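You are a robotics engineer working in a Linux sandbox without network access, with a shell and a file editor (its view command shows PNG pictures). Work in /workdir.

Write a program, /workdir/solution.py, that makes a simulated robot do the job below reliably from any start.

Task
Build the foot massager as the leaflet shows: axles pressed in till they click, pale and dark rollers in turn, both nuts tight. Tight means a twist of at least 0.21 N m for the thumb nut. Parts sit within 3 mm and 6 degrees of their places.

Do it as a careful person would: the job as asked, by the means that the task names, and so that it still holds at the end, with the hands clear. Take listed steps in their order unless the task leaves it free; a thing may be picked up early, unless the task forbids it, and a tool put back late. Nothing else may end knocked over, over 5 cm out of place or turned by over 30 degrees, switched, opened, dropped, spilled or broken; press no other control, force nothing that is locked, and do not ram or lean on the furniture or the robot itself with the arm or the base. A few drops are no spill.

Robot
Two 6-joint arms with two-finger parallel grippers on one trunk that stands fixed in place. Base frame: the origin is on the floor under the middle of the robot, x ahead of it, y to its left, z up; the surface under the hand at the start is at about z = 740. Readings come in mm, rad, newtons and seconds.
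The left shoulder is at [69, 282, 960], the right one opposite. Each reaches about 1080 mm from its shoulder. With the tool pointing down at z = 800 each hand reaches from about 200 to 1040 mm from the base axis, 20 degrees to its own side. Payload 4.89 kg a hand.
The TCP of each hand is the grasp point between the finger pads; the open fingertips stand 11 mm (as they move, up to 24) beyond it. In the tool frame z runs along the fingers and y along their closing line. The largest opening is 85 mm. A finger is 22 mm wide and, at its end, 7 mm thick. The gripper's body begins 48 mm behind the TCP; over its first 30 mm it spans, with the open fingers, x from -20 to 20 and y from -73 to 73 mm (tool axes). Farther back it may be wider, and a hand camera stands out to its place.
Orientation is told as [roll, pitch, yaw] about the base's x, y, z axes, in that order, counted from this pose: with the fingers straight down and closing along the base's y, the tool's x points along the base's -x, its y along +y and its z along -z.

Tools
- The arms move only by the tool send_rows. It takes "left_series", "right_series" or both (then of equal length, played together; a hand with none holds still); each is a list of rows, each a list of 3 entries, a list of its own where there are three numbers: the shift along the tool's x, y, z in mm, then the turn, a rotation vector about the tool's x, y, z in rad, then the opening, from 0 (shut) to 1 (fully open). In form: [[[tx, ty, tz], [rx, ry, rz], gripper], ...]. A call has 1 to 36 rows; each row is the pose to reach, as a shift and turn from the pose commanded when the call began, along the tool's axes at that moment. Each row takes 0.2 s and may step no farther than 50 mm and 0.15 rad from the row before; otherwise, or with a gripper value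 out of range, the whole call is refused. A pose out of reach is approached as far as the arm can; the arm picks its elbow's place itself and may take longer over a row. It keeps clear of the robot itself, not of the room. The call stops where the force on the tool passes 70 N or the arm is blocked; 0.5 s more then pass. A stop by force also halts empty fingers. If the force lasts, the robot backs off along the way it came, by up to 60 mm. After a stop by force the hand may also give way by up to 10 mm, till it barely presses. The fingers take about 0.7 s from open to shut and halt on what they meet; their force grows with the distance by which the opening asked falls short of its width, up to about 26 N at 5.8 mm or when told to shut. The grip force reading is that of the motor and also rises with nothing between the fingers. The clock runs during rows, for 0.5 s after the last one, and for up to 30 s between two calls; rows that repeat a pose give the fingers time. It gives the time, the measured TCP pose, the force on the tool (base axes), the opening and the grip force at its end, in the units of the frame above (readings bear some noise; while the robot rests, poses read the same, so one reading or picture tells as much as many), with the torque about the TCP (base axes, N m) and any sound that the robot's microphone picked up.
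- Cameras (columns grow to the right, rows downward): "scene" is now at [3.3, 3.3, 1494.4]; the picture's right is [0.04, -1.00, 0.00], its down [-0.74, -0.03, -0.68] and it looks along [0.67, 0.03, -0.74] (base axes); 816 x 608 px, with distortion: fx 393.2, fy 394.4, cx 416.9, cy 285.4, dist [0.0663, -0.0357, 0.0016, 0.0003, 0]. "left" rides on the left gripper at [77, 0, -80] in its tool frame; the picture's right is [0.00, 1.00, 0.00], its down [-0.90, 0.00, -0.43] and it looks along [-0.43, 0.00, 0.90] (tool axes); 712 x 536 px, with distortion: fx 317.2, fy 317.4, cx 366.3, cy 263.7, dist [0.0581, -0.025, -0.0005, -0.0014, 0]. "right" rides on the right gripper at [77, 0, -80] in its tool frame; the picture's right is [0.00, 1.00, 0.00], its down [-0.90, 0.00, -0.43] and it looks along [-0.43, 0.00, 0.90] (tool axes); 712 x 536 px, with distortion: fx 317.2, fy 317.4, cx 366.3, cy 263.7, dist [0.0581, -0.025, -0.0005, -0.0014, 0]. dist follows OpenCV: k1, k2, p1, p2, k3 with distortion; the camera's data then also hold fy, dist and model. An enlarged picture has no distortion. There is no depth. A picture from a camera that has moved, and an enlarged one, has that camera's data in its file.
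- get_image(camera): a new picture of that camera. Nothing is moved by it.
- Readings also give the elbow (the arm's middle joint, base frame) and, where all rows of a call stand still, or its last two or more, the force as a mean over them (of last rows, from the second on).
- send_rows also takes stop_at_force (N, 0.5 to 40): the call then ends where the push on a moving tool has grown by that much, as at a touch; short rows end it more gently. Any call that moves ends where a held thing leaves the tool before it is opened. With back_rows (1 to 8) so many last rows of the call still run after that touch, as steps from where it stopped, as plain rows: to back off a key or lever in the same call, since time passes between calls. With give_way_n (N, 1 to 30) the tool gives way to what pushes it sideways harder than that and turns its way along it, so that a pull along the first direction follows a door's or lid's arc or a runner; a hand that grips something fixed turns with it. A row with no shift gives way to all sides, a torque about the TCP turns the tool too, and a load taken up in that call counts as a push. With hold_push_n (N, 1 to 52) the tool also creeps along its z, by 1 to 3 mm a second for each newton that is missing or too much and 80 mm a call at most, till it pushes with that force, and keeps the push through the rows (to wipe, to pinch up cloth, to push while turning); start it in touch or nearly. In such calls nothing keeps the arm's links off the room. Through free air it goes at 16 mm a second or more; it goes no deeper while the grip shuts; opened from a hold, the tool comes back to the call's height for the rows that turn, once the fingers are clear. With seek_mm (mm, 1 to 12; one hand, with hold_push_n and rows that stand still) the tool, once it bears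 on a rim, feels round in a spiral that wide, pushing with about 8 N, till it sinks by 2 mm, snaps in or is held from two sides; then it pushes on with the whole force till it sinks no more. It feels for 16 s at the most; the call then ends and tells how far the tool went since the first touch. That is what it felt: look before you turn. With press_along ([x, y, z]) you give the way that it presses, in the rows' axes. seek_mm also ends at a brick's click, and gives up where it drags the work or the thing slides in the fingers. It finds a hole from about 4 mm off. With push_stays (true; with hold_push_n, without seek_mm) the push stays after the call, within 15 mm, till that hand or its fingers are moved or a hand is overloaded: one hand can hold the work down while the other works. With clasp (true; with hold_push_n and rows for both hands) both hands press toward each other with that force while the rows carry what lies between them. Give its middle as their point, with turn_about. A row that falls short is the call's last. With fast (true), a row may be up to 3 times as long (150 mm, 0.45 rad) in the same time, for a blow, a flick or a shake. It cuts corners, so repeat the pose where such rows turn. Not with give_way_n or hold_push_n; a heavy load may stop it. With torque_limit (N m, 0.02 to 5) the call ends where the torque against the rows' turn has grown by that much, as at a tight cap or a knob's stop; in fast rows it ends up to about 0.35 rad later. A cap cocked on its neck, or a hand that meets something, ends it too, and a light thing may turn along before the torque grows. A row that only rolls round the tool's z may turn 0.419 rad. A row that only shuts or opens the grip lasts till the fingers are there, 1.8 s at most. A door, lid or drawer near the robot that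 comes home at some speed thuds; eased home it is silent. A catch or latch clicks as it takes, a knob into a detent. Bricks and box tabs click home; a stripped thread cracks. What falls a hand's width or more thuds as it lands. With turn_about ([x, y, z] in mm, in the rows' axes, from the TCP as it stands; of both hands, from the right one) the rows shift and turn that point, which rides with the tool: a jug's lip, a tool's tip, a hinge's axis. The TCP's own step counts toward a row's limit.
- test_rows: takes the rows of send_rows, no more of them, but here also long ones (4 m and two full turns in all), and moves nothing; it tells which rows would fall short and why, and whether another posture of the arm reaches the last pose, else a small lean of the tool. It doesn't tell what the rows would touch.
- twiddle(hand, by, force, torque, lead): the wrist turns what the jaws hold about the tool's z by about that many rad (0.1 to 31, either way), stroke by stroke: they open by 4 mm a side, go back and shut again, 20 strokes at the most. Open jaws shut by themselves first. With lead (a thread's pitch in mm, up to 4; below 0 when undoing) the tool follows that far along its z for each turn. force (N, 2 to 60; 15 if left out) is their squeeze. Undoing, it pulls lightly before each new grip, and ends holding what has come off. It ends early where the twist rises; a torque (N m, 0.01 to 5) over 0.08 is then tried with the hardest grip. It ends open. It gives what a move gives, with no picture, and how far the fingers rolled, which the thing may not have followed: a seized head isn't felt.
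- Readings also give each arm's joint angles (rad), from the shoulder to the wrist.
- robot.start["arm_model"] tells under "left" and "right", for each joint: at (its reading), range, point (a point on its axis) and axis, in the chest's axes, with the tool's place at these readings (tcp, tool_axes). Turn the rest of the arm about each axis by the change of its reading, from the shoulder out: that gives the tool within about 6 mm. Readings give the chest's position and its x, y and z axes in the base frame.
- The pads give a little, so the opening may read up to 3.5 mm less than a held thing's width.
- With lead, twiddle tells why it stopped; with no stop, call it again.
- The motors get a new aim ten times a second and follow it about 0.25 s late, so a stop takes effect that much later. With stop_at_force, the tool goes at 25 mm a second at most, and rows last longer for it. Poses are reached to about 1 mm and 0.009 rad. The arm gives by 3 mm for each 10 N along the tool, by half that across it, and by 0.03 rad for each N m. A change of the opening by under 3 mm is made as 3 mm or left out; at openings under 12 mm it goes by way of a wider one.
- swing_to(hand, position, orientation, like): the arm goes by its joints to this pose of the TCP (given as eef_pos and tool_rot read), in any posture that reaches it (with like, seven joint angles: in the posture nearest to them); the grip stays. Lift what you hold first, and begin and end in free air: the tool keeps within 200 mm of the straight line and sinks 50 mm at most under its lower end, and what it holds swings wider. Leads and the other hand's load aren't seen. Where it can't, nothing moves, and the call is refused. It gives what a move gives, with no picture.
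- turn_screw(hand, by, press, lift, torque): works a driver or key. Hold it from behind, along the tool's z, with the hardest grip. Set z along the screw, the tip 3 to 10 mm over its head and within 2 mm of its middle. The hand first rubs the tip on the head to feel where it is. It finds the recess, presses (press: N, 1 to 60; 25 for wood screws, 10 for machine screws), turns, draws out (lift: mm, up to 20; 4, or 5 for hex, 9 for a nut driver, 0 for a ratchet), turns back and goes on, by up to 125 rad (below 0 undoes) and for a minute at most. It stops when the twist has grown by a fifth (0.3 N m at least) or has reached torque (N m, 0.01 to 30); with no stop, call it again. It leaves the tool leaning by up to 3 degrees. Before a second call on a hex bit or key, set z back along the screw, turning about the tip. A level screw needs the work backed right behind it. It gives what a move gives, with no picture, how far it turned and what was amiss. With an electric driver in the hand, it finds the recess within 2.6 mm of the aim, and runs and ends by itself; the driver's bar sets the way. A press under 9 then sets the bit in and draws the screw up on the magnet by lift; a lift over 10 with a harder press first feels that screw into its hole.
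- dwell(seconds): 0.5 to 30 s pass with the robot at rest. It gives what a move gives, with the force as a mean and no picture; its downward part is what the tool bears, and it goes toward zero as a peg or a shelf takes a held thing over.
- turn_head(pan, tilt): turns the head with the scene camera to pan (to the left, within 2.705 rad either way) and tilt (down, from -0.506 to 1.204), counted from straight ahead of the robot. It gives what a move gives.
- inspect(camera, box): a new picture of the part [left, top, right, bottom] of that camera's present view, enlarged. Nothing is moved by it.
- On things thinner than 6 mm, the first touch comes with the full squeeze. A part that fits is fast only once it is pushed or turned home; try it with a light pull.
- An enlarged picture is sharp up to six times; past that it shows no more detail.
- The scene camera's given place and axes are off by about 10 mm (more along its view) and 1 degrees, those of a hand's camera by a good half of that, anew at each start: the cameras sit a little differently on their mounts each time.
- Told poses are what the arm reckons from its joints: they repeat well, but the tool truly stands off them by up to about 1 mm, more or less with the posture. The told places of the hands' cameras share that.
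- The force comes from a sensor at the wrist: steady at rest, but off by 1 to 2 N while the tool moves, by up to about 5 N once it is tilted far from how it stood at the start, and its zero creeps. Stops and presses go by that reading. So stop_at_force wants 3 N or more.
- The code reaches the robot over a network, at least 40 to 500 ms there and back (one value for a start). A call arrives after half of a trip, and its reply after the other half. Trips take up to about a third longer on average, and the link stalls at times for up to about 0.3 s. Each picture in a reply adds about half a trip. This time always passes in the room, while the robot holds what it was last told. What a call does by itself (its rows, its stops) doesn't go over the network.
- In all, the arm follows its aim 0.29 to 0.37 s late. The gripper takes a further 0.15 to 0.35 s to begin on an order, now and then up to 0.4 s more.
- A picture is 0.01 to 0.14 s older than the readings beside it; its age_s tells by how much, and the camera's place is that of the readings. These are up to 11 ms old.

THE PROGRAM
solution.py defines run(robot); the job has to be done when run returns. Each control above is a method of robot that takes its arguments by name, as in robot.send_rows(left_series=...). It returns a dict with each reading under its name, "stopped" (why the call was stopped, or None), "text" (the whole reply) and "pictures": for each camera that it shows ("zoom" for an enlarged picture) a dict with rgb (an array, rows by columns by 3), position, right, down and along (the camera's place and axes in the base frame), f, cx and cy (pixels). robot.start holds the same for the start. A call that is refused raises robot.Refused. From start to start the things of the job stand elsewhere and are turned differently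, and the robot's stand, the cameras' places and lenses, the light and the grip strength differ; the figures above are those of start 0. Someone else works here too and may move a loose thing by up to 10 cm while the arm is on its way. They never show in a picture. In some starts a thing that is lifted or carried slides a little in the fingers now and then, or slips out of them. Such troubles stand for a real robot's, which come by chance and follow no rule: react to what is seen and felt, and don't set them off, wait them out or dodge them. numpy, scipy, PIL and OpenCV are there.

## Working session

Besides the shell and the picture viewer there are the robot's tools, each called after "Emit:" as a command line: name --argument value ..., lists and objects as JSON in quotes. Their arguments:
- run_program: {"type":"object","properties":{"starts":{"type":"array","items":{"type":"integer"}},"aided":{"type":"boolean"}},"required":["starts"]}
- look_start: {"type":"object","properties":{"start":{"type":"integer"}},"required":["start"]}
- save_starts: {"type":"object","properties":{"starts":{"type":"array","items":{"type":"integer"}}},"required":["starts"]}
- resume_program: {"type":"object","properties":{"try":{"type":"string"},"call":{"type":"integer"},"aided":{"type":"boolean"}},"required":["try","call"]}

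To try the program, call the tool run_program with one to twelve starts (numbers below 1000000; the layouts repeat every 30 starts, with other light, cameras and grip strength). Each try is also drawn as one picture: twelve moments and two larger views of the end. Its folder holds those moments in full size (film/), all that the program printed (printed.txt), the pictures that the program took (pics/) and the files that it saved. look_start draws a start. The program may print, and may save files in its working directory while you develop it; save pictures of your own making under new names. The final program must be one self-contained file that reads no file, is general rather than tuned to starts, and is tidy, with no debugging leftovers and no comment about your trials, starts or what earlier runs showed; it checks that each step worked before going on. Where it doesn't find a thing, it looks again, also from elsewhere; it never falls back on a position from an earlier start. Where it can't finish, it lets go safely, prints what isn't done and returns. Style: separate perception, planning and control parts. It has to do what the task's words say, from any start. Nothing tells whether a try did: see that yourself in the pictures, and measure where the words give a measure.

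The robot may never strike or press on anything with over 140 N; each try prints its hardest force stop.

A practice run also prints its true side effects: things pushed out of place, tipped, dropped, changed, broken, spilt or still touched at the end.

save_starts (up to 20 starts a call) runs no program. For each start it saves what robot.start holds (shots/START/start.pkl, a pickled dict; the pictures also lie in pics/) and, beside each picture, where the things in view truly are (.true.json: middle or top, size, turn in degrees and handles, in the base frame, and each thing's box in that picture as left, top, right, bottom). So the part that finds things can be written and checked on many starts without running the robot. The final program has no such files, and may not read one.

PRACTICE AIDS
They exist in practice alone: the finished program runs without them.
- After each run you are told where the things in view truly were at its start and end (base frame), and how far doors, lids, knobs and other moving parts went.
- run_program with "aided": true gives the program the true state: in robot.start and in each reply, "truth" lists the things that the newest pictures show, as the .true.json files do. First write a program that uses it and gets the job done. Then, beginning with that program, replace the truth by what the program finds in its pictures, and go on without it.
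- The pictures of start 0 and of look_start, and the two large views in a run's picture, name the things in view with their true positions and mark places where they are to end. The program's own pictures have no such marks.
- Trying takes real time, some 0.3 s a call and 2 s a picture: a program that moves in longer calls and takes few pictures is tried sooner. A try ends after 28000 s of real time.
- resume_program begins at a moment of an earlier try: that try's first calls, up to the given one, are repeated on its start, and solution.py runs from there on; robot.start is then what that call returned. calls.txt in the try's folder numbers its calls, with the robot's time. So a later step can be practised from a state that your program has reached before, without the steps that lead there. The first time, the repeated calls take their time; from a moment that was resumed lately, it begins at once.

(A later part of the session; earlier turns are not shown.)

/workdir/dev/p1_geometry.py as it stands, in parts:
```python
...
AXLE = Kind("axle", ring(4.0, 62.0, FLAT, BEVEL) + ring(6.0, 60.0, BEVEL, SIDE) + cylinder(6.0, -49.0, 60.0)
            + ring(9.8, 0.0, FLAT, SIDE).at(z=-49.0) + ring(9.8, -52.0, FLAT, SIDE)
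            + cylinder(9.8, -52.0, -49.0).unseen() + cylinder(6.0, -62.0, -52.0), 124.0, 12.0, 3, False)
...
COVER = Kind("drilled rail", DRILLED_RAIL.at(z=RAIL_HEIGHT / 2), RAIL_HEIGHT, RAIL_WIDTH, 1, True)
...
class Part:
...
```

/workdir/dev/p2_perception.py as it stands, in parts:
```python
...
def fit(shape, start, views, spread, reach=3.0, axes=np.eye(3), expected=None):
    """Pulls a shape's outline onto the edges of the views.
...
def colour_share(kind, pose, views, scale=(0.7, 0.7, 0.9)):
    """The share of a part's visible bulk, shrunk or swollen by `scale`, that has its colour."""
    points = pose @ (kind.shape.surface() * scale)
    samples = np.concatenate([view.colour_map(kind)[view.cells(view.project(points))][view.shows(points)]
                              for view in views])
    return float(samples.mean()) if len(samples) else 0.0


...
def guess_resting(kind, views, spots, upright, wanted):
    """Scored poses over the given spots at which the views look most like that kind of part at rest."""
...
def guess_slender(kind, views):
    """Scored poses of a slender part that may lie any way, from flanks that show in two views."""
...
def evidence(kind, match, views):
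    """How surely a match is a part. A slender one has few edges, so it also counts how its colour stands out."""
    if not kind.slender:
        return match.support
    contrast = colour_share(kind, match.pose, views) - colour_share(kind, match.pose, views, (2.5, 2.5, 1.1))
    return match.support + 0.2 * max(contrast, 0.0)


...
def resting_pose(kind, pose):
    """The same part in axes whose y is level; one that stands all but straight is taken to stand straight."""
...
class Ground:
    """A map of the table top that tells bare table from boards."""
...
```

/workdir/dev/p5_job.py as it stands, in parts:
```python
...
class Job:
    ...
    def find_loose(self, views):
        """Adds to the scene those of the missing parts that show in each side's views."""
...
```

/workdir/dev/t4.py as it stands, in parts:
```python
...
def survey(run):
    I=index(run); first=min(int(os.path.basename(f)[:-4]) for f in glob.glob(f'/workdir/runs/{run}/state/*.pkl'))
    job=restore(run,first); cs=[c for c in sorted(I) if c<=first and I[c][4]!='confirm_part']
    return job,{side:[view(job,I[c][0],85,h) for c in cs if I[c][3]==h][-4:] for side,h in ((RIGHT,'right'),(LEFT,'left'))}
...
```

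```bash
cd /workdir; cat dev/p3_planning.py
```

```text
# ======================================================================================================
# Planning
# ======================================================================================================

SKY = TABLE + RAIL_HEIGHT + ROD_TOP + NUT.length + 12.0     # over everything but the leaflet
LOW = BOARD + 28.0                                          # the least height at which a part is carried
ROOMY, TIGHT = 10.0, 2.5                                    # gaps round the gripper: all it wants, the least it needs
STEEPEST = np.radians(57.0)                                 # the tool's largest lean
JAW_MARGIN = 14.0                                           # how much wider than a part the jaws open to take it
APPROACH = 45.0                                             # how far from a grasp the hand stops to look


@dataclass
class Scene:
    """What is known of the table."""
    middle: np.ndarray
    rail: Pose
    ground: Ground = None
    leaflet: np.ndarray = field(default_factory=lambda: np.zeros((0, 3)))   # points on it
    stands: list = field(default_factory=list)      # points on each of the boards' pegs and sockets
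    loose: list = field(default_factory=list)       # parts
    built: list = field(default_factory=list)       # seats
    refuted: list = field(default_factory=list)     # parts that a close look didn't find

    def side_of(self, point):
        return LEFT if point[1] > self.middle[1] else RIGHT

    def missing(self, kind):
        return kind.count - sum(thing.kind is kind for thing in self.loose + self.built)

    def accounted_for(self):
        return not any(self.missing(kind) for kind in (*KINDS, COVER))

    def stacked(self):
        """The scene as it will be, at the least, once the rollers and sleeves are on."""
        seats = [seat for seat in leaflet_steps() if seat in self.built or seat.kind not in (COVER, NUT)]
        return replace(self, built=seats)

    def pieces(self, rails):
        """The known things as convex pieces, with or without the rails, on which a part may have come to lie."""
        things = [(self.rail, assembly_shape(self.built))] + [(part.pose, part.kind.shape) for part in self.loose]
        return [pose @ piece for pose, shape in things
                for piece in (shape if rails else Shape(posts=shape.posts)).pieces()]

    def obstacles(self, without=None):
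        return np.vstack([self.rail @ assembly_shape(self.built).surface(), self.leaflet, *self.stands]
                         + [part.surface() for part in self.loose if part is not without])

    def allows(self, part):
        """Whether a loose part can be there: on the table, not within anything else, and not sought there in vain."""
        place, spine = part.pose.p, part.pose @ (span(part.kind.length / 2 - 4.0, 4.0)[:, None] * Z)
        posts = self.rail @ np.outer(AXLE_SEATS + ROD_SEATS, X)
        rails = [self.rail] + [other.pose for other in self.loose if other.kind is COVER]
        low = spine[spine[:, 2] < TABLE + RAIL_HEIGHT + 2.0]
        in_rail = any((np.abs(rail.inverse() @ low)[:, :2] < (RAIL_LENGTH / 2, RAIL_WIDTH / 2)).all(1).any()
                      for rail in rails)
        return (self.ground.contains(place[None])[0] and cdist(spine, self.leaflet).min(initial=np.inf) > 5.7
                and not in_rail and cdist([place[:2]], posts[:, :2]).min() > 8.0
                and all(np.linalg.norm(other.pose.p - place) > 8.0 for other in self.refuted))


class Checker:
    """Tests poses of one hand against the scene as it is now."""

    def __init__(self, scene, side, without=None):
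        self.side = side
        self.points = scene.obstacles(without)
        self.tree = cKDTree(self.points)
        self.ground = scene.ground

    def gap(self, tools, opening, limit=ROOMY):
        """The least gap between hand or wrist and the obstacles, up to `limit`; below zero where they meet."""
        low, high = gripper_boxes(opening).transpose(1, 0, 2)[:, :, None]
        least = limit
        for tool in tools:
            local = tool.inverse() @ self.points
            local = local[((local > low.min(0) - limit) & (local < high.max(0) + limit)).all(1)]
            balls = wrist_balls(self.side, tool)
            wrist = min(self.tree.query(balls)[0].min(), balls[:, 2].min() - BOARD) - WRIST_RADIUS
            least = min(np.maximum(low - local, local - high).max(2).min(initial=least), wrist)
            if least < TIGHT:
                break
        return least

    def passes(self, tool, opening, load, margin=18.0):
        """Whether the hand and its load, given as points in the tool frame, are well clear of everything."""
        return min([self.gap([tool], opening, margin), *self.tree.query(tool @ load)[0]]) >= margin

    def off_the_floor(self, tool, width):
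        """The same pose, raised if the fingers would touch the table or a board while they shut to that width."""
        points = tool @ np.vstack(gripper_points(width + JAW_MARGIN) + gripper_points(width))
        return tool.shifted(max(0.0, 1.5 - (points[:, 2] - self.ground.floor(points)).min()) * Z)


def strain(side, tool):
    """How awkward a pose is for the arm; infinite where it can't reach or turn that far."""
    twist = abs(tool_yaw(side, tool) - arm_plane(side, tool)[1])
    if twist > 2.8 or max(overreach(side, tool), overreach(side, tool.backed(APPROACH))) > 0.0:
        return np.inf
    return 0.3 * twist ** 2 + 3.0 * (np.pi - tool.tilt)


def way_out(tool):
    """Poses on the way by which open fingers leave a part, or come to it: along the tool, then upright."""
    clear = tool.backed(APPROACH)
    return [tool.backed(by) for by in (0.0, 15.0, 30.0)] + [clear.shifted(up * Z) for up in (0.0, 35.0, 70.0)]


def pitch_of(grip):
    """The angle about the closing line between the fingers and a held part; above 0 its top leans to the camera."""
    return float(np.arctan2(grip.axis[0], -grip.axis[2]))


def fits_seat(kind, grip):
    """Whether a part held like this can go to its seat without being taken anew."""
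    if kind.slender:
        pad = grip.inverse() @ (fingertip(kind.width) * Z)
        return -STEEPEST < pitch_of(grip) < 0.3 and pad[2] > kind.length / 2 - 45.0
    pitch, offset = {COVER: (0.3, 25.0), NUT: (0.1, 3.0)}.get(kind, (0.3, 7.0))
    return abs(pitch_of(grip)) < pitch and abs(grip.p[0]) < offset


def tipping(kind, grip):
    """The tool's pitch that sets a held part down, as nearly upright as can be, and the part's tilt then.

    If no pitch sets it down gently, the tilt is infinite.
    """
    gripper = np.vstack(gripper_points(kind.width + JAW_MARGIN))
    surface, pitch = grip @ kind.shape.surface(), pitch_of(grip)
    tilts = {AXLE: (90,), SLEEVE: (90, 0), COVER: (0,)}.get(kind, (0, 10, 20, 90, 180))
    for tilt in np.radians(tilts):
        for lean in sorted((wrap(pitch - tilt), wrap(pitch + tilt)), key=abs):
            up = (POINTING_DOWN @ turn(Y * lean))[2]
            if abs(lean) < STEEPEST and (surface @ up).min() - (gripper @ up).min() < 5.0:
                return lean, tilt
    return 0.0, np.inf


@dataclass
class Grasp:
    part: Part
    side: int
    grip: Pose      # the part in the tool frame
    direct: bool    # whether it leads straight on to the seat
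    cost: float

    @property
    def tool(self):
        return self.part.pose @ self.grip.inverse()

    def swept(self):
        """Points on the gripper, low over the table, on its way to this grasp."""
        gripper = np.vstack(gripper_points(self.part.kind.width + JAW_MARGIN))
        points = np.vstack([tool @ gripper for tool in way_out(self.tool)])
        return points[points[:, 2] < BOARD + 40.0]


def holds(kind, straight):
    """Poses of the tool in a part's frame with the fingertips 6 mm past a point of it: straight on, or all others."""
    if kind is COVER:
        points, rolls = [(x, 0.0, 1.0) for x in (0, 15, -15, 60, -60, 90, -90, 118, -118)], (0.0, np.pi)
    else:
        heights = (kind.length / 2 - 20.0, 20.0, 0.0, -30.0) if kind.slender else (0.5, kind.length / 2 - 4.0)
        points, rolls = [(0.0, 0.0, z) for z in heights], np.arange(24) * np.pi / 12
    pitches = np.radians([0] + [sign * angle for angle in (20, 35, 45, 55, 70, 90, 125, 145, 179) for sign in (1, -1)])
    for point in points:
        for roll in rolls:
            for pitch in pitches:
                if straight == (pitch == 0 and point in points[:3 if kind is COVER else 1]):
                    axes = turn(Z * roll) @ POINTING_DOWN @ turn(Y * pitch)
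                    yield Pose(point, axes).backed(fingertip(kind.width) - 6.0)


def bite(kind, grip):
    """How long a stretch of the part's side lies between the pads."""
    local = grip @ (span(kind.length / 2 - 1.0, 1.0)[:, None] * Z)
    return int(((np.abs(local[:, 0]) < 11.0) & (local[:, 2] < fingertip(kind.width))).sum())


def plan_grasps(scene, part, side, straight, leads_to_seat):
    """The grasps of a loose part that touch nothing else and lead on to its seat or to a better way of lying."""
    kind, checker = part.kind, Checker(scene, side, without=part)
    opening, lying = kind.width + JAW_MARGIN, part.pose.tilt > 1.2
    ends = (np.eye(3), turn(Y * np.pi))[:2 if kind.reversible and lying else 1]
    grasps = []
    for tool in (part.pose @ Pose(R=end) @ hold for hold in holds(kind, straight) for end in ends):
        if np.pi - tool.tilt > STEEPEST or abs(tool.R[2, 1]) > (0.1 if lying else 0.8) or strain(side, tool) == np.inf:
            continue
        height, tool = tool.p[2], checker.off_the_floor(tool, kind.width)
        grip = upright_grip(kind, tool.inverse() @ part.pose)
        depth = 14 if kind is COVER else min(14, bite(kind, grip))
        if depth < 8:
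            continue
        gap = checker.gap(way_out(tool) + [tool.shifted(up * Z) for up in (25, 60)], opening)
        if gap < TIGHT:
            continue
        cost = strain(side, tool) + 0.3 * (tool.p[2] - height) + np.linalg.norm(tool.p - scene.rail.p) / 200
        cost += 14 - depth
        direct = leads_to_seat(side, grip)
        if not direct:
            cost += 15.0 + 10.0 * tipping(kind, grip)[1] + 0.03 * abs(grip.p[0])
        elif kind is COVER:
            cost += 0.3 * abs(grip.p[0])
        grasps.append(Grasp(part, side, tool.inverse() @ part.pose, direct, cost + ROOMY - gap))
    return [grasp for grasp in grasps if grasp.cost < np.inf]


def in_the_way(scene, grasp):
    """The other loose parts that the hand would touch in making a grasp."""
    opening = grasp.part.kind.width + JAW_MARGIN
    return [other for other in scene.loose if other is not grasp.part
            and Checker(replace(scene, loose=[other]), grasp.side).gap(way_out(grasp.tool), opening) < TIGHT]


@dataclass
class Nudge:
    side: int
    start: Pose
    end: Pose
    cost: float


def plan_nudges(scene, part, side):
    """Strokes of the shut fingertips that push a part, which can't be grasped where it is, toward more room."""
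    checker, surface, middle = Checker(scene, side, without=part), part.surface(), part.pose.p
    nudges = []
    for yaw in part.pose.heading + np.arange(8) * np.pi / 4:
        across, ahead = turn(Z * yaw)[:, :2].T
        shifts = np.outer((15.0, 30.0, 45.0), ahead)
        squeezed = checker.tree.query(surface + shifts[:, None])[0].min() < 1.5
        if squeezed or not scene.ground.contains(middle + 2.5 * shifts).all():
            continue
        behind = middle + (((surface - middle) @ ahead).min() - 18.0) * ahead - 4.0 * Z
        for sense, lean, aside in lattice((0.0, np.pi), span(0.7, 0.35), span(7.0, 7.0)):
            axes = turn(Z * (yaw + sense)) @ POINTING_DOWN @ turn(Y * lean)
            start = checker.off_the_floor(Pose(behind + aside * across, axes).backed(fingertip(0.0)), 0.0)
            stroke = [start.shifted(shift) for shift in 1.25 * shifts]
            if checker.gap(way_out(start) + stroke + way_out(stroke[-1]), 0.0) >= TIGHT:
                cost = strain(side, start) + 0.2 * abs(aside) + 3.0 * (1 - abs(ahead @ part.pose.axis))
                cost -= checker.tree.query(middle + 2.0 * shifts[-1] + 60.0 * Z)[0] / 5     # room for the hand
                nudges.append(Nudge(side, start, stroke[-1], cost))
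    return [nudge for nudge in nudges if nudge.cost < np.inf]


def too_close(scene, cover, side):
    """Whether the drilled rail lies where the stack of rollers will leave no room for a hand to take it."""
    checker = Checker(replace(scene.stacked(), loose=[]), side)
    gaps = [checker.gap(way_out(cover.pose @ hold), RAIL_WIDTH + JAW_MARGIN) for hold in holds(COVER, straight=True)]
    return max(gaps) < 5.0


def upright_grip(kind, grip):
    """The same grip; of a part whose ends are alike, the end toward the palm counts as its top."""
    return grip @ Pose(R=turn(Y * np.pi)) if kind.reversible and grip.axis[2] > 0 else grip


def usual_grip(kind, aslant):
    """The grip in which a part is best taken: straight on, or aslant if it lies on its side."""
    pad, pitch = fingertip(kind.width) - 6.0, np.radians(-50.0 if aslant else 0.0)
    return (next(holds(kind, straight=True)).backed(-pad) @ Pose(R=turn(Y * pitch))).backed(pad).inverse()


def retaking_pose(kind, pose, lying, yaw):
    """The tool's pose for taking a part again that was set down in this pose."""
    if not lying:
        return Pose(pose.p + 18.0 * Z, tool_axes(yaw))
    axes = turn(Z * np.arctan2(pose.axis[1], pose.axis[0])) @ turn(Y * np.pi / 2)
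    return Pose(pose.p + 4.0 * Z, axes) @ usual_grip(kind, aslant=True).inverse()


def plan_set_down(scene, side, kind, grip, near, taker, keep_clear):
    """Poses of the tool that leave a held part on bare table where the hand `taker` gets it easily, best first.

    The part is kept away from the points in `keep_clear`, as from the things on the table.
    """
    lean, tilt = tipping(kind, grip)
    stacked, room = scene.stacked(), scene.ground.room
    checker, surface, opening = Checker(stacked, side), grip @ kind.shape.surface(), kind.width + JAW_MARGIN
    takers_checker = Checker(stacked, taker)
    beside = cKDTree(np.vstack([checker.points[checker.points[:, 2] < SKY], *keep_clear])[:, :2])
    spots = scene.middle[:2] + lattice(np.arange(-220.0, 240.0, 10.0), span(600.0, 10.0))
    stretch = cdist(spots, [shoulder(side)[:2], shoulder(taker)[:2]]).max(1)
    spots = spots[(np.minimum(room(spots), beside.query(spots)[0]) > kind.width / 2 + 20.0) & (stretch < 830.0)]
    wish = np.linalg.norm(spots - near.p[:2], axis=1) + 3.0 * np.maximum(0.0, 110.0 - beside.query(spots)[0])
    wish += 2.0 * np.maximum(0.0, 70.0 - room(spots)) * (kind is not COVER)
    good, makeshift = [], []
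    for index in np.argsort(wish):
        for yaw in tool_yaw(side, near) + (span(0.3, 0.1) if kind is COVER else np.arange(12) * np.pi / 6):
            axes = turn(Z * yaw) @ POINTING_DOWN @ turn(Y * lean)
            tool = Pose([*(spots[index] - (axes @ grip.p)[:2]), TABLE - (surface @ axes[2]).min()], axes)
            footprint = tool @ surface
            if room(footprint).min() < 10.0 or beside.query(footprint[:, :2])[0].min() < 10.0:
                continue
            again = retaking_pose(kind, tool @ grip, np.isclose(tilt, np.pi / 2), yaw)
            handy = (strain(taker, again) < np.inf and overreach(taker, again.backed(APPROACH)) < -15.0
                     and takers_checker.gap(way_out(again), opening) > 6.0)
            if not handy and len(makeshift) > 20:
                continue
            tool = checker.off_the_floor(tool, kind.width)
            cost = wish[index] / 30 + strain(side, tool) + 4.0 * abs(yaw - tool_yaw(side, near)) * (kind is COVER)
            if cost < np.inf and checker.gap(way_out(tool), opening) > 6.0:
                (good if handy else makeshift).append((cost, tool))
        if len(good) > 20:
            break
    return [tool for _, tool in sorted(good or makeshift, key=lambda plan: plan[0])]


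def seating_pose(seat, rail, grip, axes):
    """The tool's pose with the held part in its seat, turned as little as possible from the given axes."""
    axes = swing(axes @ grip.axis, rail.axis) @ axes
    if seat.kind is COVER:
        axes = turn(Z * wrap(2 * (rail.heading - Pose(R=axes @ grip.R).heading)) / 2) @ axes
    return Pose((rail @ seat.pose).p - axes @ grip.p, axes)


def viewing_pose(seat, seated):
    """A pose over the seat from which the camera sees past the held part to where it goes."""
    level = unit(seated.R[:, 1] * (1, 1, 0))
    if seat.kind is COVER:
        return seated.shifted((seat.stroke + 25.0) * Z - 75.0 * np.sign(level[0]) * level)
    toward_camera = unit(seated.R[:, 0] * (1, 1, 0))
    return seated.shifted((seat.stroke + 28.0) * Z - (15.0 if seat.kind.slender else 28.0) * toward_camera)


@dataclass
class Placement:
    seated: Pose
    short: float    # how far over its seat the part has to be let go, for the hand's sake
    cost: float


def plan_placements(scene, side, seat, grip):
    """The ways to bring a held part into its seat, best first."""
    kind, checker = seat.kind, Checker(scene, side)
    opening = kind.width + 8.0
    along = scene.rail.heading + np.arange(2 if kind is COVER else 24) * np.pi / (1 if kind is COVER else 12)
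    plans = []
    for yaw in along:
        seated = seating_pose(seat, scene.rail, grip, turn(Z * yaw) @ POINTING_DOWN @ turn(Y * pitch_of(grip)))
        if strain(side, seated) == np.inf or overreach(side, seated.shifted((seat.stroke + 8.0) * Z)) > -3.0:
            continue
        gap, short = checker.gap([viewing_pose(seat, seated)], opening), None
        for lift in np.arange(seat.stroke + 10.0, -4.0, -4.0).clip(0.0):
            here = checker.gap([seated.shifted(lift * Z)], opening)
            if min(gap, here) < TIGHT:
                break
            gap, short = min(gap, here), lift
        if short is None or short > (seat.stroke - 25.0 if kind in (PALE, DARK) else 0.0):
            continue
        gap = min(gap, checker.gap(way_out(seated.shifted(short * Z)), opening))
        if gap >= TIGHT:
            skew = abs(seated.R[:, 1] @ scene.rail.R[:, 0])
            plans.append(Placement(seated, short, strain(side, seated) + 0.3 * short + ROOMY - gap + 4.0 * skew ** 2))
    return sorted(plans, key=lambda plan: plan.cost)


def seat_test(scene, seat):
    """A function that tells whether a hand can bring a part, held in some grip, into the seat."""
    known = {}

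    def leads_to_seat(side, grip):
        key = (side, round(10 * pitch_of(grip)), *np.round(grip.p / 4))
        if key not in known:
            known[key] = fits_seat(seat.kind, grip) and bool(plan_placements(scene, side, seat, grip))
        return known[key]

    return leads_to_seat


def steadying_poses(rail, side):
    """Grips across the end of the drilled rail on a hand's own side, leaning away from the other hand."""
    outward, yaw = side * rail.R[:, 0], rail.heading + np.pi * (side == LEFT)
    pad = rail @ (side * 112.0, 0.0, COVER_TOP - RAIL_HEIGHT / 2)
    return [Pose(pad, tool_axes(yaw, -np.cos(lean) * Z - np.sin(lean) * outward)).backed(fingertip(RAIL_WIDTH) - 6.0)
            for lean in (0.3, 0.15, 0.0)]


def turning_pose(rail, seat, height, yaw):
    """The tool's pose for turning a nut whose middle is at that height."""
    middle = rail @ seat.pose
    return Pose((*middle.p[:2], max(height, middle.p[2])), tool_axes(yaw)).backed(fingertip(NUT.width) - 7.0)


def line(side, start, end, step=45.0, angle=0.14):
    """Poses from one to another, no farther apart than a row may step."""
    first, last = tool_yaw(side, start), tool_yaw(side, end)
    tilt = turn_vector(swing(start.axis, end.axis))
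    count = int(np.ceil(max(np.linalg.norm(end.p - start.p) / step,
                            (abs(last - first) + 1.6 * np.linalg.norm(tilt)) / angle, 1.0)))
    return [Pose(start.p + t * (end.p - start.p), tool_axes(first + t * (last - first), turn(t * tilt) @ start.axis))
            for t in np.arange(1, count + 1) / count]


def route(scene, side, start, goal, opening, load):
    """Corners of a way up and across to a place over the goal. `load` is what is held, as points in the tool frame.

    An empty hand goes over everything. A load is carried no higher than need be, so that it can't fall far.
    """
    checker, floor = Checker(scene, side), LOW if len(load) else SKY
    bulk = np.vstack(gripper_points(0.0) + gripper_points(FULL_OPENING) + [load])
    way = [start] + line(side, start, Pose([*goal.p[:2], start.p[2]], goal.R), step=25.0)
    needed = []
    for tool in way:
        hang = -min((bulk @ tool.R[2]).min(), wrist_balls(side, tool)[:, 2].min() - tool.p[2] - WRIST_RADIUS)
        heights = np.arange(floor, SKY + 110.0, 12.0) + hang
        blocked = [not checker.passes(tool.at_height(z), opening, load) for z in heights[:-1]]
        needed.append(heights[np.flatnonzero([True] + blocked)[-1]])
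    needed[-1] = max(needed[-1], goal.p[2])
    corners, height = [], start.p[2]
    for index, tool in enumerate(way[:-1]):
        if max(needed[index:index + 2]) > height + 1.0:
            corners += [tool.at_height(height)] if index else []
            height = max(needed[index:index + 4]) if len(load) else max(needed)
            corners.append(tool.at_height(height))
    return corners + [goal.at_height(height)]


def calibration_poses(middle):
    return [Pose(middle + (x, 0.0, z), tool_axes(yaw, turn(Y * pitch) @ -Z)) for x, z, yaw, pitch in
            ((40, 210, 0.0, 0.0), (0, 210, 1.2, 0.0), (0, 230, 0.0, 0.35), (0, 210, -1.2, 0.0))]


def survey_poses(middle, side, wide):
    """Where a hand looks from to see its half of the table; a wide survey adds the far corners."""
    places = [(40, 130, 280, 0.0), (160, 300, 290, 0.0), (130, 450, 270, -0.9), (10, 440, 270, 0.0)]
    if wide:
        places += [(-90, 400, 260, 0.0), (-70, 90, 260, 0.0), (60, 0, 280, -1.3), (250, 420, 300, 0.0)]
    return [Pose(middle + (x, side * y, z), tool_axes(side * yaw)) for x, y, z, yaw in places]


def parking_pose(middle, side):
    return Pose((450.0, middle[1] + side * 480.0, 1050.0), tool_axes(0.0))
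```

```bash
cd /workdir; cat dev/p4_control.py | sed -n 1,180p; grep -E '^== |SETBACK|ERROR|thud|crack|find_parts|confirm| test |snap' runs/022_start19/log.txt | cut -c1-260 | head -60
```

```text
# ======================================================================================================
# Control
# ======================================================================================================

THREAD_PITCH = 1.25


class Setback(Exception):
    """A step went otherwise than planned."""


class Arm:
    """One arm with its gripper and camera.

    Rows count from the pose last commanded, which the robot doesn't tell. `aim` follows it by dead reckoning
    and is drawn toward `tool`, the pose in which the latest picture was taken.
    """

    def __init__(self, robot, side):
        self.robot, self.side = robot, side
        self.name = "left" if side == LEFT else "right"
        self.reply = robot.start
        self.opening = FULL_OPENING
        self.held = None            # a Part whose pose is in the tool frame
        self.sounds = ""
        self.correction = Pose()
        self.mounts = []
        self.reset_aim()

    def reading(self, name):
        return np.array(self.reply[f"{self.name}_{name}"])

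    def measured(self):
        axes = Rotation.from_euler("xyz", self.reading("tool_rot")).as_matrix() @ POINTING_DOWN
        return Pose(self.reading("eef_pos"), axes)

    def reset_aim(self):
        self.aim = self.tool = self.measured()
        self.sightings = 1

    def load(self):
        return self.held.surface() if self.held else np.zeros((0, 3))

    # ------------------------------------------------------------------------------------------ pictures

    def view_of(self, picture):
        """A picture of this hand's camera as a view with the gripper masked."""
        view = View(picture, self.correction)
        mount = self.measured().inverse() @ view.told
        self.mounts.append(np.r_[mount.p, turn_vector(mount.R)])
        mount = np.median(self.mounts, axis=0)
        self.tool = view.told @ Pose(mount[:3], turn(mount[3:])).inverse()
        view.cover(self.tool @ box for box in gripper_points(float(self.reading("width")))[:9])
        return view

    def look(self):
        view = self.view_of(self.robot.get_image(camera=self.name)["pictures"][self.name])
        self.sightings += 1
        shift, twist = self.tool.p - self.aim.p, turn_vector(self.tool.R @ self.aim.R.T)
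        gain = 1.0 if np.linalg.norm(shift) > 1.5 else 0.5
        self.aim = Pose(self.aim.p + gain * shift, turn(max(1 / self.sightings, 0.15) * twist) @ self.aim.R)
        return view

    def look_closely(self, view, points):
        """An enlarged picture of the part of the present view that shows the points."""
        pixels = view.project(points)
        size = np.minimum(view.size, view.size * max(((np.ptp(pixels, axis=0) + 16) / view.size).max(), 1 / 5))
        corner = np.clip((pixels.min(0) + pixels.max(0) - size) / 2, 0, view.size - size)
        box = [int(value) for value in (*corner, *(corner + size))]
        return self.view_of(self.robot.inspect(camera=self.name, box=box)["pictures"]["zoom"])

    # --------------------------------------------------------------------------------------------- moves

    def _rows(self, poses):
        """The poses as rows; a turn of more than half a circle keeps its sense."""
        rows, twist = [], np.zeros(3)
        for step in (self.aim.inverse() @ pose for pose in poses):
            short = turn_vector(step.R)
            ways = np.array([short, short - 2 * np.pi * unit(short)])
            twist = ways[np.argmin(np.linalg.norm(ways - twist, axis=1))]
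            rows.append([step.p.tolist(), twist.tolist(), self.opening / FULL_OPENING])
        return {f"{self.name}_series": rows}

    def _path(self, corners, step=45.0):
        poses = [self.aim]
        for corner in corners:
            for pose in line(self.side, poses[-1], corner, step) + [corner]:
                poses += line(self.side, poses[-1], within_reach(self.side, pose), step + 4.0, 0.148)
        return poses[1:]

    def _order(self, control, **arguments):
        """Calls one of the robot's controls. Returns why it stopped early, or None."""
        try:
            self.reply = getattr(self.robot, control)(**arguments)
        except self.robot.Refused as refusal:
            self.reply = self.robot.dwell(seconds=0.5)
            self.reset_aim()
            raise Setback(str(refusal)) from refusal
        self.sounds += str(self.reply.get("heard", ""))
        return self.reply["stopped"]

    def _follow(self, poses, **options):
        """Sends poses in as few calls as may be. Returns why the robot stopped early, or None."""
        while poses:
            turned = np.cumsum([np.linalg.norm(turn_vector(a.R.T @ b.R)) for a, b in zip([self.aim] + poses, poses)])
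            count = min(36, int((turned < 2.9).sum()))
            stop = self._order("send_rows", **self._rows(poses[:count]), **options)
            if stop:
                return stop
            self.aim, poses = poses[count - 1], poses[count:]
        return None

    def check_hold(self):
        if self.held and self.opening == 0 and abs(self.reading("width") - self.held.kind.width) > 4.0:
            name, self.held = self.held.kind.name, None
            raise Setback(f"the {name} is not in the hand")

    def reaches(self, *corners):
        path = self._path(corners, step=150.0)
        return "every row is in reach" in self.robot.test_rows(**self._rows(path[::-(1 + len(path) // 20)][::-1]))

    def move(self, *corners):
        """Goes through free air."""
        if not corners:
            return
        stop = self._follow(self._path(corners))
        if stop or np.linalg.norm(self.measured().p - self.aim.p) > 8.0:
            self.reset_aim()
            self.check_hold()
            raise Setback(f"the {self.name} hand was held up: {stop or 'out of reach'}")
        self.check_hold()

    def feel(self, goal, force=6.0, step=5.0):
        """Goes slowly straight to a pose and stops at a touch. Returns how far short of it the hand is."""
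        start = self.aim
        stop = self._follow(self._path([goal], step), stop_at_force=force)
        if stop:
            way = unit(goal.p - start.p)
            self.aim = goal.shifted(way * ((self.measured().p - goal.p) @ way))
            if "as much as was asked" not in stop:
                self.reset_aim()
                self.set_jaws(self.opening)
        self.check_hold()
        return float(np.linalg.norm(goal.p - self.aim.p)) if stop else 0.0

    def set_jaws(self, opening):
        self.opening = min(opening, FULL_OPENING)
        if self._follow([self.aim]):
            self.reset_aim()

    def let_go(self):
        """Opens the jaws a little and draws them off what they were round."""
        self.held = None
        self.set_jaws(max(self.opening, float(self.reading("width")) + 9.0))
        self.move(self.aim.backed(APPROACH))

    def seek(self):
        """Feels round in a small spiral until the held part sinks into place."""
        self._order("send_rows", **self._rows([self.aim] * 3), hold_push_n=8.0, seek_mm=3.0)
        self.reset_aim()
        self.check_hold()

    def twiddle(self, torque):
        """Screws the nut between the jaws down by two strokes; they end open. Returns whether the twist stopped it."""
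        self.held = None
        stop = self._order("twiddle", hand=self.name, by=4.9, force=15.0, torque=torque, lead=THREAD_PITCH)
        self.reset_aim()
        self.opening = float(self.reading("width"))
        return bool(stop)

    def resists(self, torque):
        """Whether what is between the jaws bears that twist within a small turn."""
        self.set_jaws(0.0)
        stop = self._follow([self.aim @ Pose(R=turn(Z * a)) for a in np.arange(1, 16) * 0.02], torque_limit=torque)
        self.reset_aim()
        return "torque grew" in (stop or "")
== faults /workdir/runs/022_start19 []
    find_parts 2.7s sleeve up=True want 2: [([760.0, -281.0, 800.0], 0), ([760.0, -222.0, 799.0], 0)]
    find_parts 0.7s dark roller up=True want 6: [([693.0, -301.0, 760.0], 0), ([681.0, -370.0, 761.0], 0), ([680.0, -237.0, 760.0], 0), ([693.0, 236.0, 759.0], 0), ([723.0, 372.0, 759.0], 0), ([688.0, 298.0, 759.0], 0)]
    find_parts 1.6s pale roller up=True want 6: [([602.0, -397.0, 761.0], 0), ([602.0, -317.0, 761.0], 0), ([574.0, -219.0, 760.0], 0), ([595.0, 215.0, 759.0], 0), ([611.0, 303.0, 760.0], 0), ([616.0, 383.0, 760.0], 0)]
    find_parts 7.1s nut up=False want 2: [([828.0, -303.0, 750.0], 0), ([761.0, -412.0, 759.0], 0)]
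    find_parts 4.0s axle up=True want 3: [([763.0, 214.0, 810.0], 0), ([773.0, 373.0, 810.0], 0)]
    find_parts 8.8s axle up=False want 1: [([940.0, -151.0, 747.0], 90)]
== right axle (call 40, t 105.7)
    confirm_part 0.3s axle [763.45 213.93 810.17] t0 d[ 0.22 -0.14 -0.37] r[0. 0. 0.]
  #55 167.5 send l n8 {'stop_at_force': 30.0} [765.2, -47.4, 867.4] [0.0, -0.004, -1.347] F [-3.5, 0.0, 23.7] M -0.05 w 11.6 44.4  {'heard': 'snap'}
== middle axle (call 58, t 171.1)
    confirm_part 0.3s axle [773.32 373.42 810.19] t0 d[-0.16 -0.02  0.11] r[0. 0. 0.]
  #74 208.3 send l n8 {'stop_at_force': 30.0} [753.7, 3.8, 866.9] [0.004, -0.002, -1.339] F [-2.3, 1.5, 24.1] M -0.02 w 11.6 44.9  {'heard': 'snap'}
== left axle (call 77, t 212.1)
!! SETBACK the axle can't be taken where it lay
== recover left axle (call 77, t 212.1)
    find_parts 1.4s dark roller up=True want 3: [([689.0, 294.0, 759.0], 0), ([692.0, 231.0, 759.0], 0), ([724.0, 367.0, 759.0], 0)]
    find_parts 1.3s pale roller up=True want 3: [([594.0, 212.0, 759.0], 0), ([618.0, 379.0, 759.0], 0), ([611.0, 300.0, 759.0], 0)]
== left axle (call 89, t 236.4)
!! SETBACK the axle can't be taken where it lay
== recover left axle (call 89, t 236.4)
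    find_parts 1.7s dark roller up=True want 3: [([724.0, 367.0, 759.0], 0), ([692.0, 231.0, 759.0], 0), ([688.0, 294.0, 759.0], 0)]
    find_parts 1.9s pale roller up=True want 3: [([611.0, 300.0, 759.0], 0), ([594.0, 212.0, 759.0], 0), ([618.0, 379.0, 759.0], 0)]
== left axle (call 98, t 266.9)
!! SETBACK the axle can't be taken where it lay
== recover left axle (call 98, t 266.9)
    find_parts 1.7s dark roller up=True want 3: [([689.0, 294.0, 759.0], 0), ([692.0, 231.0, 759.0], 0), ([724.0, 367.0, 759.0], 0)]
    find_parts 1.6s pale roller up=True want 3: [([618.0, 379.0, 759.0], 0), ([594.0, 212.0, 759.0], 0), ([611.0, 299.0, 760.0], 0)]
    find_parts 1.7s sleeve up=True want 2: [([760.0, -281.0, 800.0], 0), ([760.0, -221.0, 800.0], 0)]
    find_parts 0.5s dark roller up=True want 3: [([680.0, -237.0, 760.0], 0), ([681.0, -370.0, 760.0], 0), ([693.0, -301.0, 760.0], 0)]
    find_parts 1.0s pale roller up=True want 3: [([574.0, -219.0, 760.0], 0), ([602.0, -397.0, 760.0], 0), ([602.0, -317.0, 760.0], 0)]
    find_parts 9.9s nut up=False want 2: [([828.0, -303.0, 750.0], 0), ([761.0, -412.0, 758.0], 0)]
    find_parts 1.6s axle up=True want 1: []
    find_parts 5.4s axle up=False want 1: [([567.0, -386.0, 746.0], 90)]
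== left axle (call 118, t 333.1)
!! SETBACK the axle can't be taken where it lay
== END rss 370 cpu 128.652232795
```

```bash
cd /workdir; cat > dev/x.py <<'EOF'
exec(open('/workdir/dev/t4.py').read())
run='022_start19'
job,V=survey(run); sc=job.scene
print([ (p.kind.name,p.pose.p,round(np.degrees(p.pose.tilt))) for p in sc.loose])
cover=[p for p in sc.loose if p.kind is COVER]
sc.loose=cover; sc.ground=Ground(sc.middle,sum(V.values(),[]))
_fp=find_parts
def find_parts(kind, searches, upright, wanted, possible):
    if kind is AXLE:
        tilt=0.05
        for views, spots in searches:
            guesses = (guess_slender(kind, views) if kind.slender and not upright else guess_resting(kind, views, spots, upright, wanted))
            guesses = sorted((guess for guess in guesses if guess[0] > 0.12), key=lambda guess: -guess[0])
            for s,pose in [(s,pose) for s, pose in guesses if possible(Part(kind, pose))][:12 + 6 * wanted]:
                m=fit(kind.shape, pose, views, (5, 5, 5, tilt, tilt, tilt))
                part=Part(kind, resting_pose(kind, m.pose))
                print(upright, round(s,2), pose.p, m.pose.p, round(np.degrees(m.pose.tilt),1), 'sup %.2f seen %.2f ev %.2f col %.2f'%(m.support,m.seen,evidence(kind,m,views),colour_share(kind,m.pose,views)), possible(part))
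    r=_fp(kind, searches, upright, wanted, possible)
    print(kind.name,upright,[p.pose.p for p in r])
    return r
job.find_loose(V)
EOF
time python3 dev/x.py
```

```text
[('drilled rail', array([579.79,  -7.28, 748.29]), 0), ('sleeve', array([ 760.19, -281.5 ,  799.84]), 0), ('sleeve', array([ 760.09, -221.55,  799.49]), 0), ('dark roller', array([ 693.28, -300.68,  760.32]), 0), ('dark roller', array([ 680.6 , -369.82,  760.52]), 0), ('dark roller', array([ 680.16, -236.73,  760.13]), 0), ('dark roller', array([692.69, 235.92, 759.03]), 0), ('dark roller', array([722.81, 372.38, 759.09]), 0), ('dark roller', array([688.37, 298.5 , 759.2 ]), 0), ('pale roller', array([ 602.41, -396.7 ,  760.63]), 0), ('pale roller', array([ 602.35, -316.65,  760.58]), 0), ('pale roller', array([ 574.31, -218.72,  760.32]), 0), ('pale roller', array([595.48, 214.86, 759.15]), 0), ('pale roller', array([611.01, 303.13, 759.63]), 0), ('pale roller', array([615.77, 382.95, 759.52]), 0), ('nut', array([ 827.81, -303.27,  750.28]), 0), ('nut', array([ 760.53, -411.8 ,  758.51]), 0), ('axle', array([763.45, 213.93, 810.17]), 0), ('axle', array([773.32, 373.42, 810.19]), 0), ('axle', array([ 940.43, -151.06,  746.84]), 90)]
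sleeve True [array([ 760.19, -281.5 ,  799.84]), array([ 760.09, -221.55,  799.49])]
dark roller True [array([ 693.28, -300.68,  760.32]), array([ 680.6 , -369.82,  760.52]), array([ 680.16, -236.73,  760.13]), array([692.69, 235.92, 759.03]), array([722.81, 372.38, 759.09]), array([688.37, 298.5 , 759.2 ])]
pale roller True [array([ 602.41, -396.7 ,  760.63]), array([ 602.35, -316.65,  760.58]), array([ 574.31, -218.72,  760.32]), array([595.48, 214.86, 759.15]), array([611.01, 303.13, 759.63]), array([615.77, 382.95, 759.52])]
nut False [array([ 827.81, -303.27,  750.28]), array([ 760.53, -411.8 ,  758.51])]
True 0.18 [ 579.26 -321.58  802.  ] [ 579.52 -320.58  801.13] 1.0 sup 0.23 seen 0.78 ev 0.25 col 0.74 True
True 0.18 [ 579.26 -311.58  810.  ] [ 579.24 -312.53  811.11] 1.1 sup 0.21 seen 0.65 ev 0.24 col 0.74 True
True 0.17 [ 579.26 -325.58  810.  ] [ 578.4  -326.41  809.35] 1.5 sup 0.25 seen 0.82 ev 0.27 col 0.74 True
True 0.17 [ 571.26 -297.58  802.  ] [ 570.87 -296.99  799.49] 1.9 sup 0.25 seen 0.68 ev 0.28 col 0.66 True
True 0.16 [ 571.26 -285.58  802.  ] [ 571.22 -285.87  800.39] 2.7 sup 0.25 seen 0.68 ev 0.28 col 0.68 True
True 0.16 [ 747.26 -119.58  802.  ] [ 747.01 -120.39  803.81] 0.8 sup 0.31 seen 1.00 ev 0.35 col 0.67 True
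True 0.16 [ 745.26 -121.58  810.  ] [ 744.94 -120.7   808.32] 1.0 sup 0.30 seen 1.00 ev 0.33 col 0.64 True
True 0.16 [ 579.26 -319.58  802.  ] [ 578.89 -319.85  800.67] 1.1 sup 0.27 seen 0.78 ev 0.28 col 0.73 True
True 0.16 [ 573.26 -289.58  810.  ] [ 573.07 -289.93  809.68] 1.7 sup 0.23 seen 0.60 ev 0.26 col 0.68 True
True 0.16 [ 639.26 -439.58  802.  ] [ 639.57 -439.75  800.07] 0.8 sup 0.27 seen 1.00 ev 0.31 col 0.84 True
True 0.15 [ 623.26 -439.58  802.  ] [ 622.84 -439.94  801.42] 1.1 sup 0.29 seen 1.00 ev 0.33 col 0.87 True
True 0.15 [ 713.26 -323.58  802.  ] [ 714.07 -322.83  798.56] 1.3 sup 0.24 seen 0.86 ev 0.24 col 1.00 True
True 0.14 [ 709.26 -311.58  810.  ] [ 709.88 -310.62  811.16] 1.0 sup 0.35 seen 0.68 ev 0.35 col 1.00 True
True 0.14 [ 677.26 -295.58  802.  ] [ 676.85 -295.35  804.38] 1.8 sup 0.30 seen 0.64 ev 0.30 col 0.99 True
True 0.14 [ 639.26 -333.58  810.  ] [ 639.49 -333.38  810.7 ] 0.9 sup 0.22 seen 1.00 ev 0.22 col 1.00 True
True 0.14 [873.26   0.42 810.  ] [874.31  -0.11 807.89] 4.8 sup 0.45 seen 0.62 ev 0.48 col 0.50 False
True 0.14 [ 625.26 -439.58  810.  ] [ 626.49 -440.87  811.1 ] 0.4 sup 0.28 seen 1.00 ev 0.32 col 0.81 True
True 0.14 [ 713.26 -323.58  810.  ] [ 712.81 -323.07  808.28] 0.5 sup 0.22 seen 0.81 ev 0.23 col 1.00 True
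True 0.13 [ 673.26 -311.58  802.  ] [ 673.51 -310.76  801.38] 1.1 sup 0.29 seen 0.80 ev 0.29 col 1.00 True
True 0.13 [ 685.26 -315.58  802.  ] [ 685.46 -315.84  800.33] 0.2 sup 0.30 seen 0.62 ev 0.30 col 1.00 True
True 0.13 [ 639.26 -317.58  810.  ] [ 638.87 -317.55  810.99] 1.1 sup 0.24 seen 1.00 ev 0.24 col 1.00 True
True 0.13 [ 699.26 -333.58  810.  ] [ 698.32 -333.82  809.41] 1.0 sup 0.25 seen 0.84 ev 0.25 col 1.00 True
True 0.13 [ 665.26 -385.58  802.  ] [ 665.17 -385.47  799.22] 2.1 sup 0.32 seen 0.59 ev 0.32 col 0.81 True
True 0.12 [ 665.26 -387.58  810.  ] [ 664.76 -386.41  809.89] 0.9 sup 0.35 seen 0.47 ev 0.35 col 0.79 True
True 0.12 [ 753.26 -293.58  810.  ] [ 752.34 -291.64  811.5 ] 1.0 sup 0.25 seen 0.71 ev 0.26 col 0.90 True
True 0.12 [ 699.26 -329.58  802.  ] [ 699.49 -329.13  799.5 ] 1.2 sup 0.28 seen 0.90 ev 0.28 col 1.00 True
True 0.12 [ 675.26 -301.58  810.  ] [ 675.06 -303.22  809.48] 1.4 sup 0.25 seen 0.70 ev 0.26 col 1.00 True
True 0.41 [773.26 374.42 810.  ] [773.32 373.42 810.19] 0.2 sup 0.62 seen 1.00 ev 0.65 col 1.00 True
True 0.39 [769.26 292.42 810.  ] [768.45 293.58 809.96] 0.3 sup 0.53 seen 1.00 ev 0.55 col 1.00 True
True 0.39 [763.26 214.42 810.  ] [763.45 213.93 810.17] 0.1 sup 0.65 seen 1.00 ev 0.69 col 1.00 True
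True 0.29 [769.26 292.42 802.  ] [769.02 293.09 808.98] 0.4 sup 0.47 seen 1.00 ev 0.49 col 1.00 True
True 0.26 [773.26 374.42 802.  ] [773.05 374.38 803.11] 1.1 sup 0.42 seen 1.00 ev 0.46 col 1.00 True
True 0.25 [763.26 214.42 802.  ] [763.76 214.83 803.6 ] 0.6 sup 0.50 seen 1.00 ev 0.54 col 1.00 True
True 0.18 [761.26 378.42 810.  ] [761.73 377.93 811.58] 0.6 sup 0.34 seen 1.00 ev 0.34 col 0.83 True
True 0.17 [761.26 378.42 802.  ] [761.95 378.13 799.79] 0.7 sup 0.31 seen 1.00 ev 0.31 col 0.79 True
True 0.17 [755.26 224.42 810.  ] [756.77 223.72 811.28] 0.9 sup 0.31 seen 1.00 ev 0.32 col 0.95 True
True 0.17 [957.26  46.42 802.  ] [955.17  46.65 803.16] 1.8 sup 0.34 seen 1.00 ev 0.36 col 0.49 True
True 0.16 [755.26 294.42 802.  ] [755.64 295.66 803.59] 1.0 sup 0.29 seen 1.00 ev 0.29 col 0.97 True
True 0.16 [579.26 226.42 802.  ] [579.64 228.5  803.69] 0.8 sup 0.24 seen 0.80 ev 0.24 col 0.31 True
True 0.16 [629.26 290.42 802.  ] [629.35 289.23 801.31] 0.5 sup 0.24 seen 0.76 ev 0.25 col 1.00 True
True 0.16 [1031.26   42.42  802.  ] [1034.99   41.65  799.09] 1.6 sup 0.43 seen 0.56 ev 0.47 col 0.60 True
True 0.15 [765.26 364.42 810.  ] [766.13 364.56 810.54] 1.5 sup 0.29 seen 1.00 ev 0.31 col 0.92 True
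True 0.15 [581.26 230.42 810.  ] [581.26 231.34 809.19] 1.9 sup 0.21 seen 0.77 ev 0.21 col 0.35 True
True 0.15 [973.26  30.42 810.  ] [971.92  30.04 809.03] 1.4 sup 0.29 seen 1.00 ev 0.31 col 0.45 True
True 0.14 [961.26  44.42 802.  ] [960.27  45.41 802.8 ] 0.6 sup 0.41 seen 1.00 ev 0.42 col 0.44 True
True 0.14 [579.26 292.42 802.  ] [579.38 291.28 800.41] 0.4 sup 0.17 seen 0.90 ev 0.21 col 0.64 True
True 0.14 [755.26 364.42 802.  ] [754.04 364.28 802.22] 0.5 sup 0.28 seen 1.00 ev 0.28 col 0.89 True
True 0.14 [583.26 334.42 802.  ] [582.95 333.03 801.96] 1.6 sup 0.16 seen 1.00 ev 0.19 col 0.67 True
True 0.14 [615.26 230.42 810.  ] [615.25 230.04 810.55] 0.4 sup 0.23 seen 0.80 ev 0.23 col 0.63 True
True 0.13 [975.26  26.42 802.  ] [975.62  24.87 801.54] 2.0 sup 0.33 seen 1.00 ev 0.35 col 0.44 True
True 0.13 [615.26 358.42 810.  ] [614.84 359.02 809.24] 0.4 sup 0.23 seen 0.78 ev 0.23 col 0.81 True
True 0.13 [613.26 426.42 810.  ] [613.56 428.53 811.52] 0.4 sup 0.17 seen 1.00 ev 0.22 col 0.74 True
True 0.13 [583.26 346.42 802.  ] [584.16 347.32 807.07] 1.6 sup 0.19 seen 1.00 ev 0.23 col 0.68 True
True 0.13 [627.26 286.42 810.  ] [626.5  286.63 809.75] 1.1 sup 0.23 seen 0.74 ev 0.24 col 0.98 True
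True 0.13 [603.26 368.42 802.  ] [604.93 367.81 802.29] 1.8 sup 0.18 seen 0.64 ev 0.18 col 0.68 True
True 0.13 [601.26 -35.58 802.  ] [600.81 -36.11 800.51] 1.9 sup 0.22 seen 1.00 ev 0.27 col 0.80 False
True 0.13 [583.26 328.42 810.  ] [582.58 328.09 808.89] 2.1 sup 0.20 seen 1.00 ev 0.23 col 0.62 True
axle True [array([763.45, 213.93, 810.17]), array([773.32, 373.42, 810.19]), array([768.45, 293.58, 809.96])]
real	0m23.007s
user	0m22.616s
sys	0m0.384s
```

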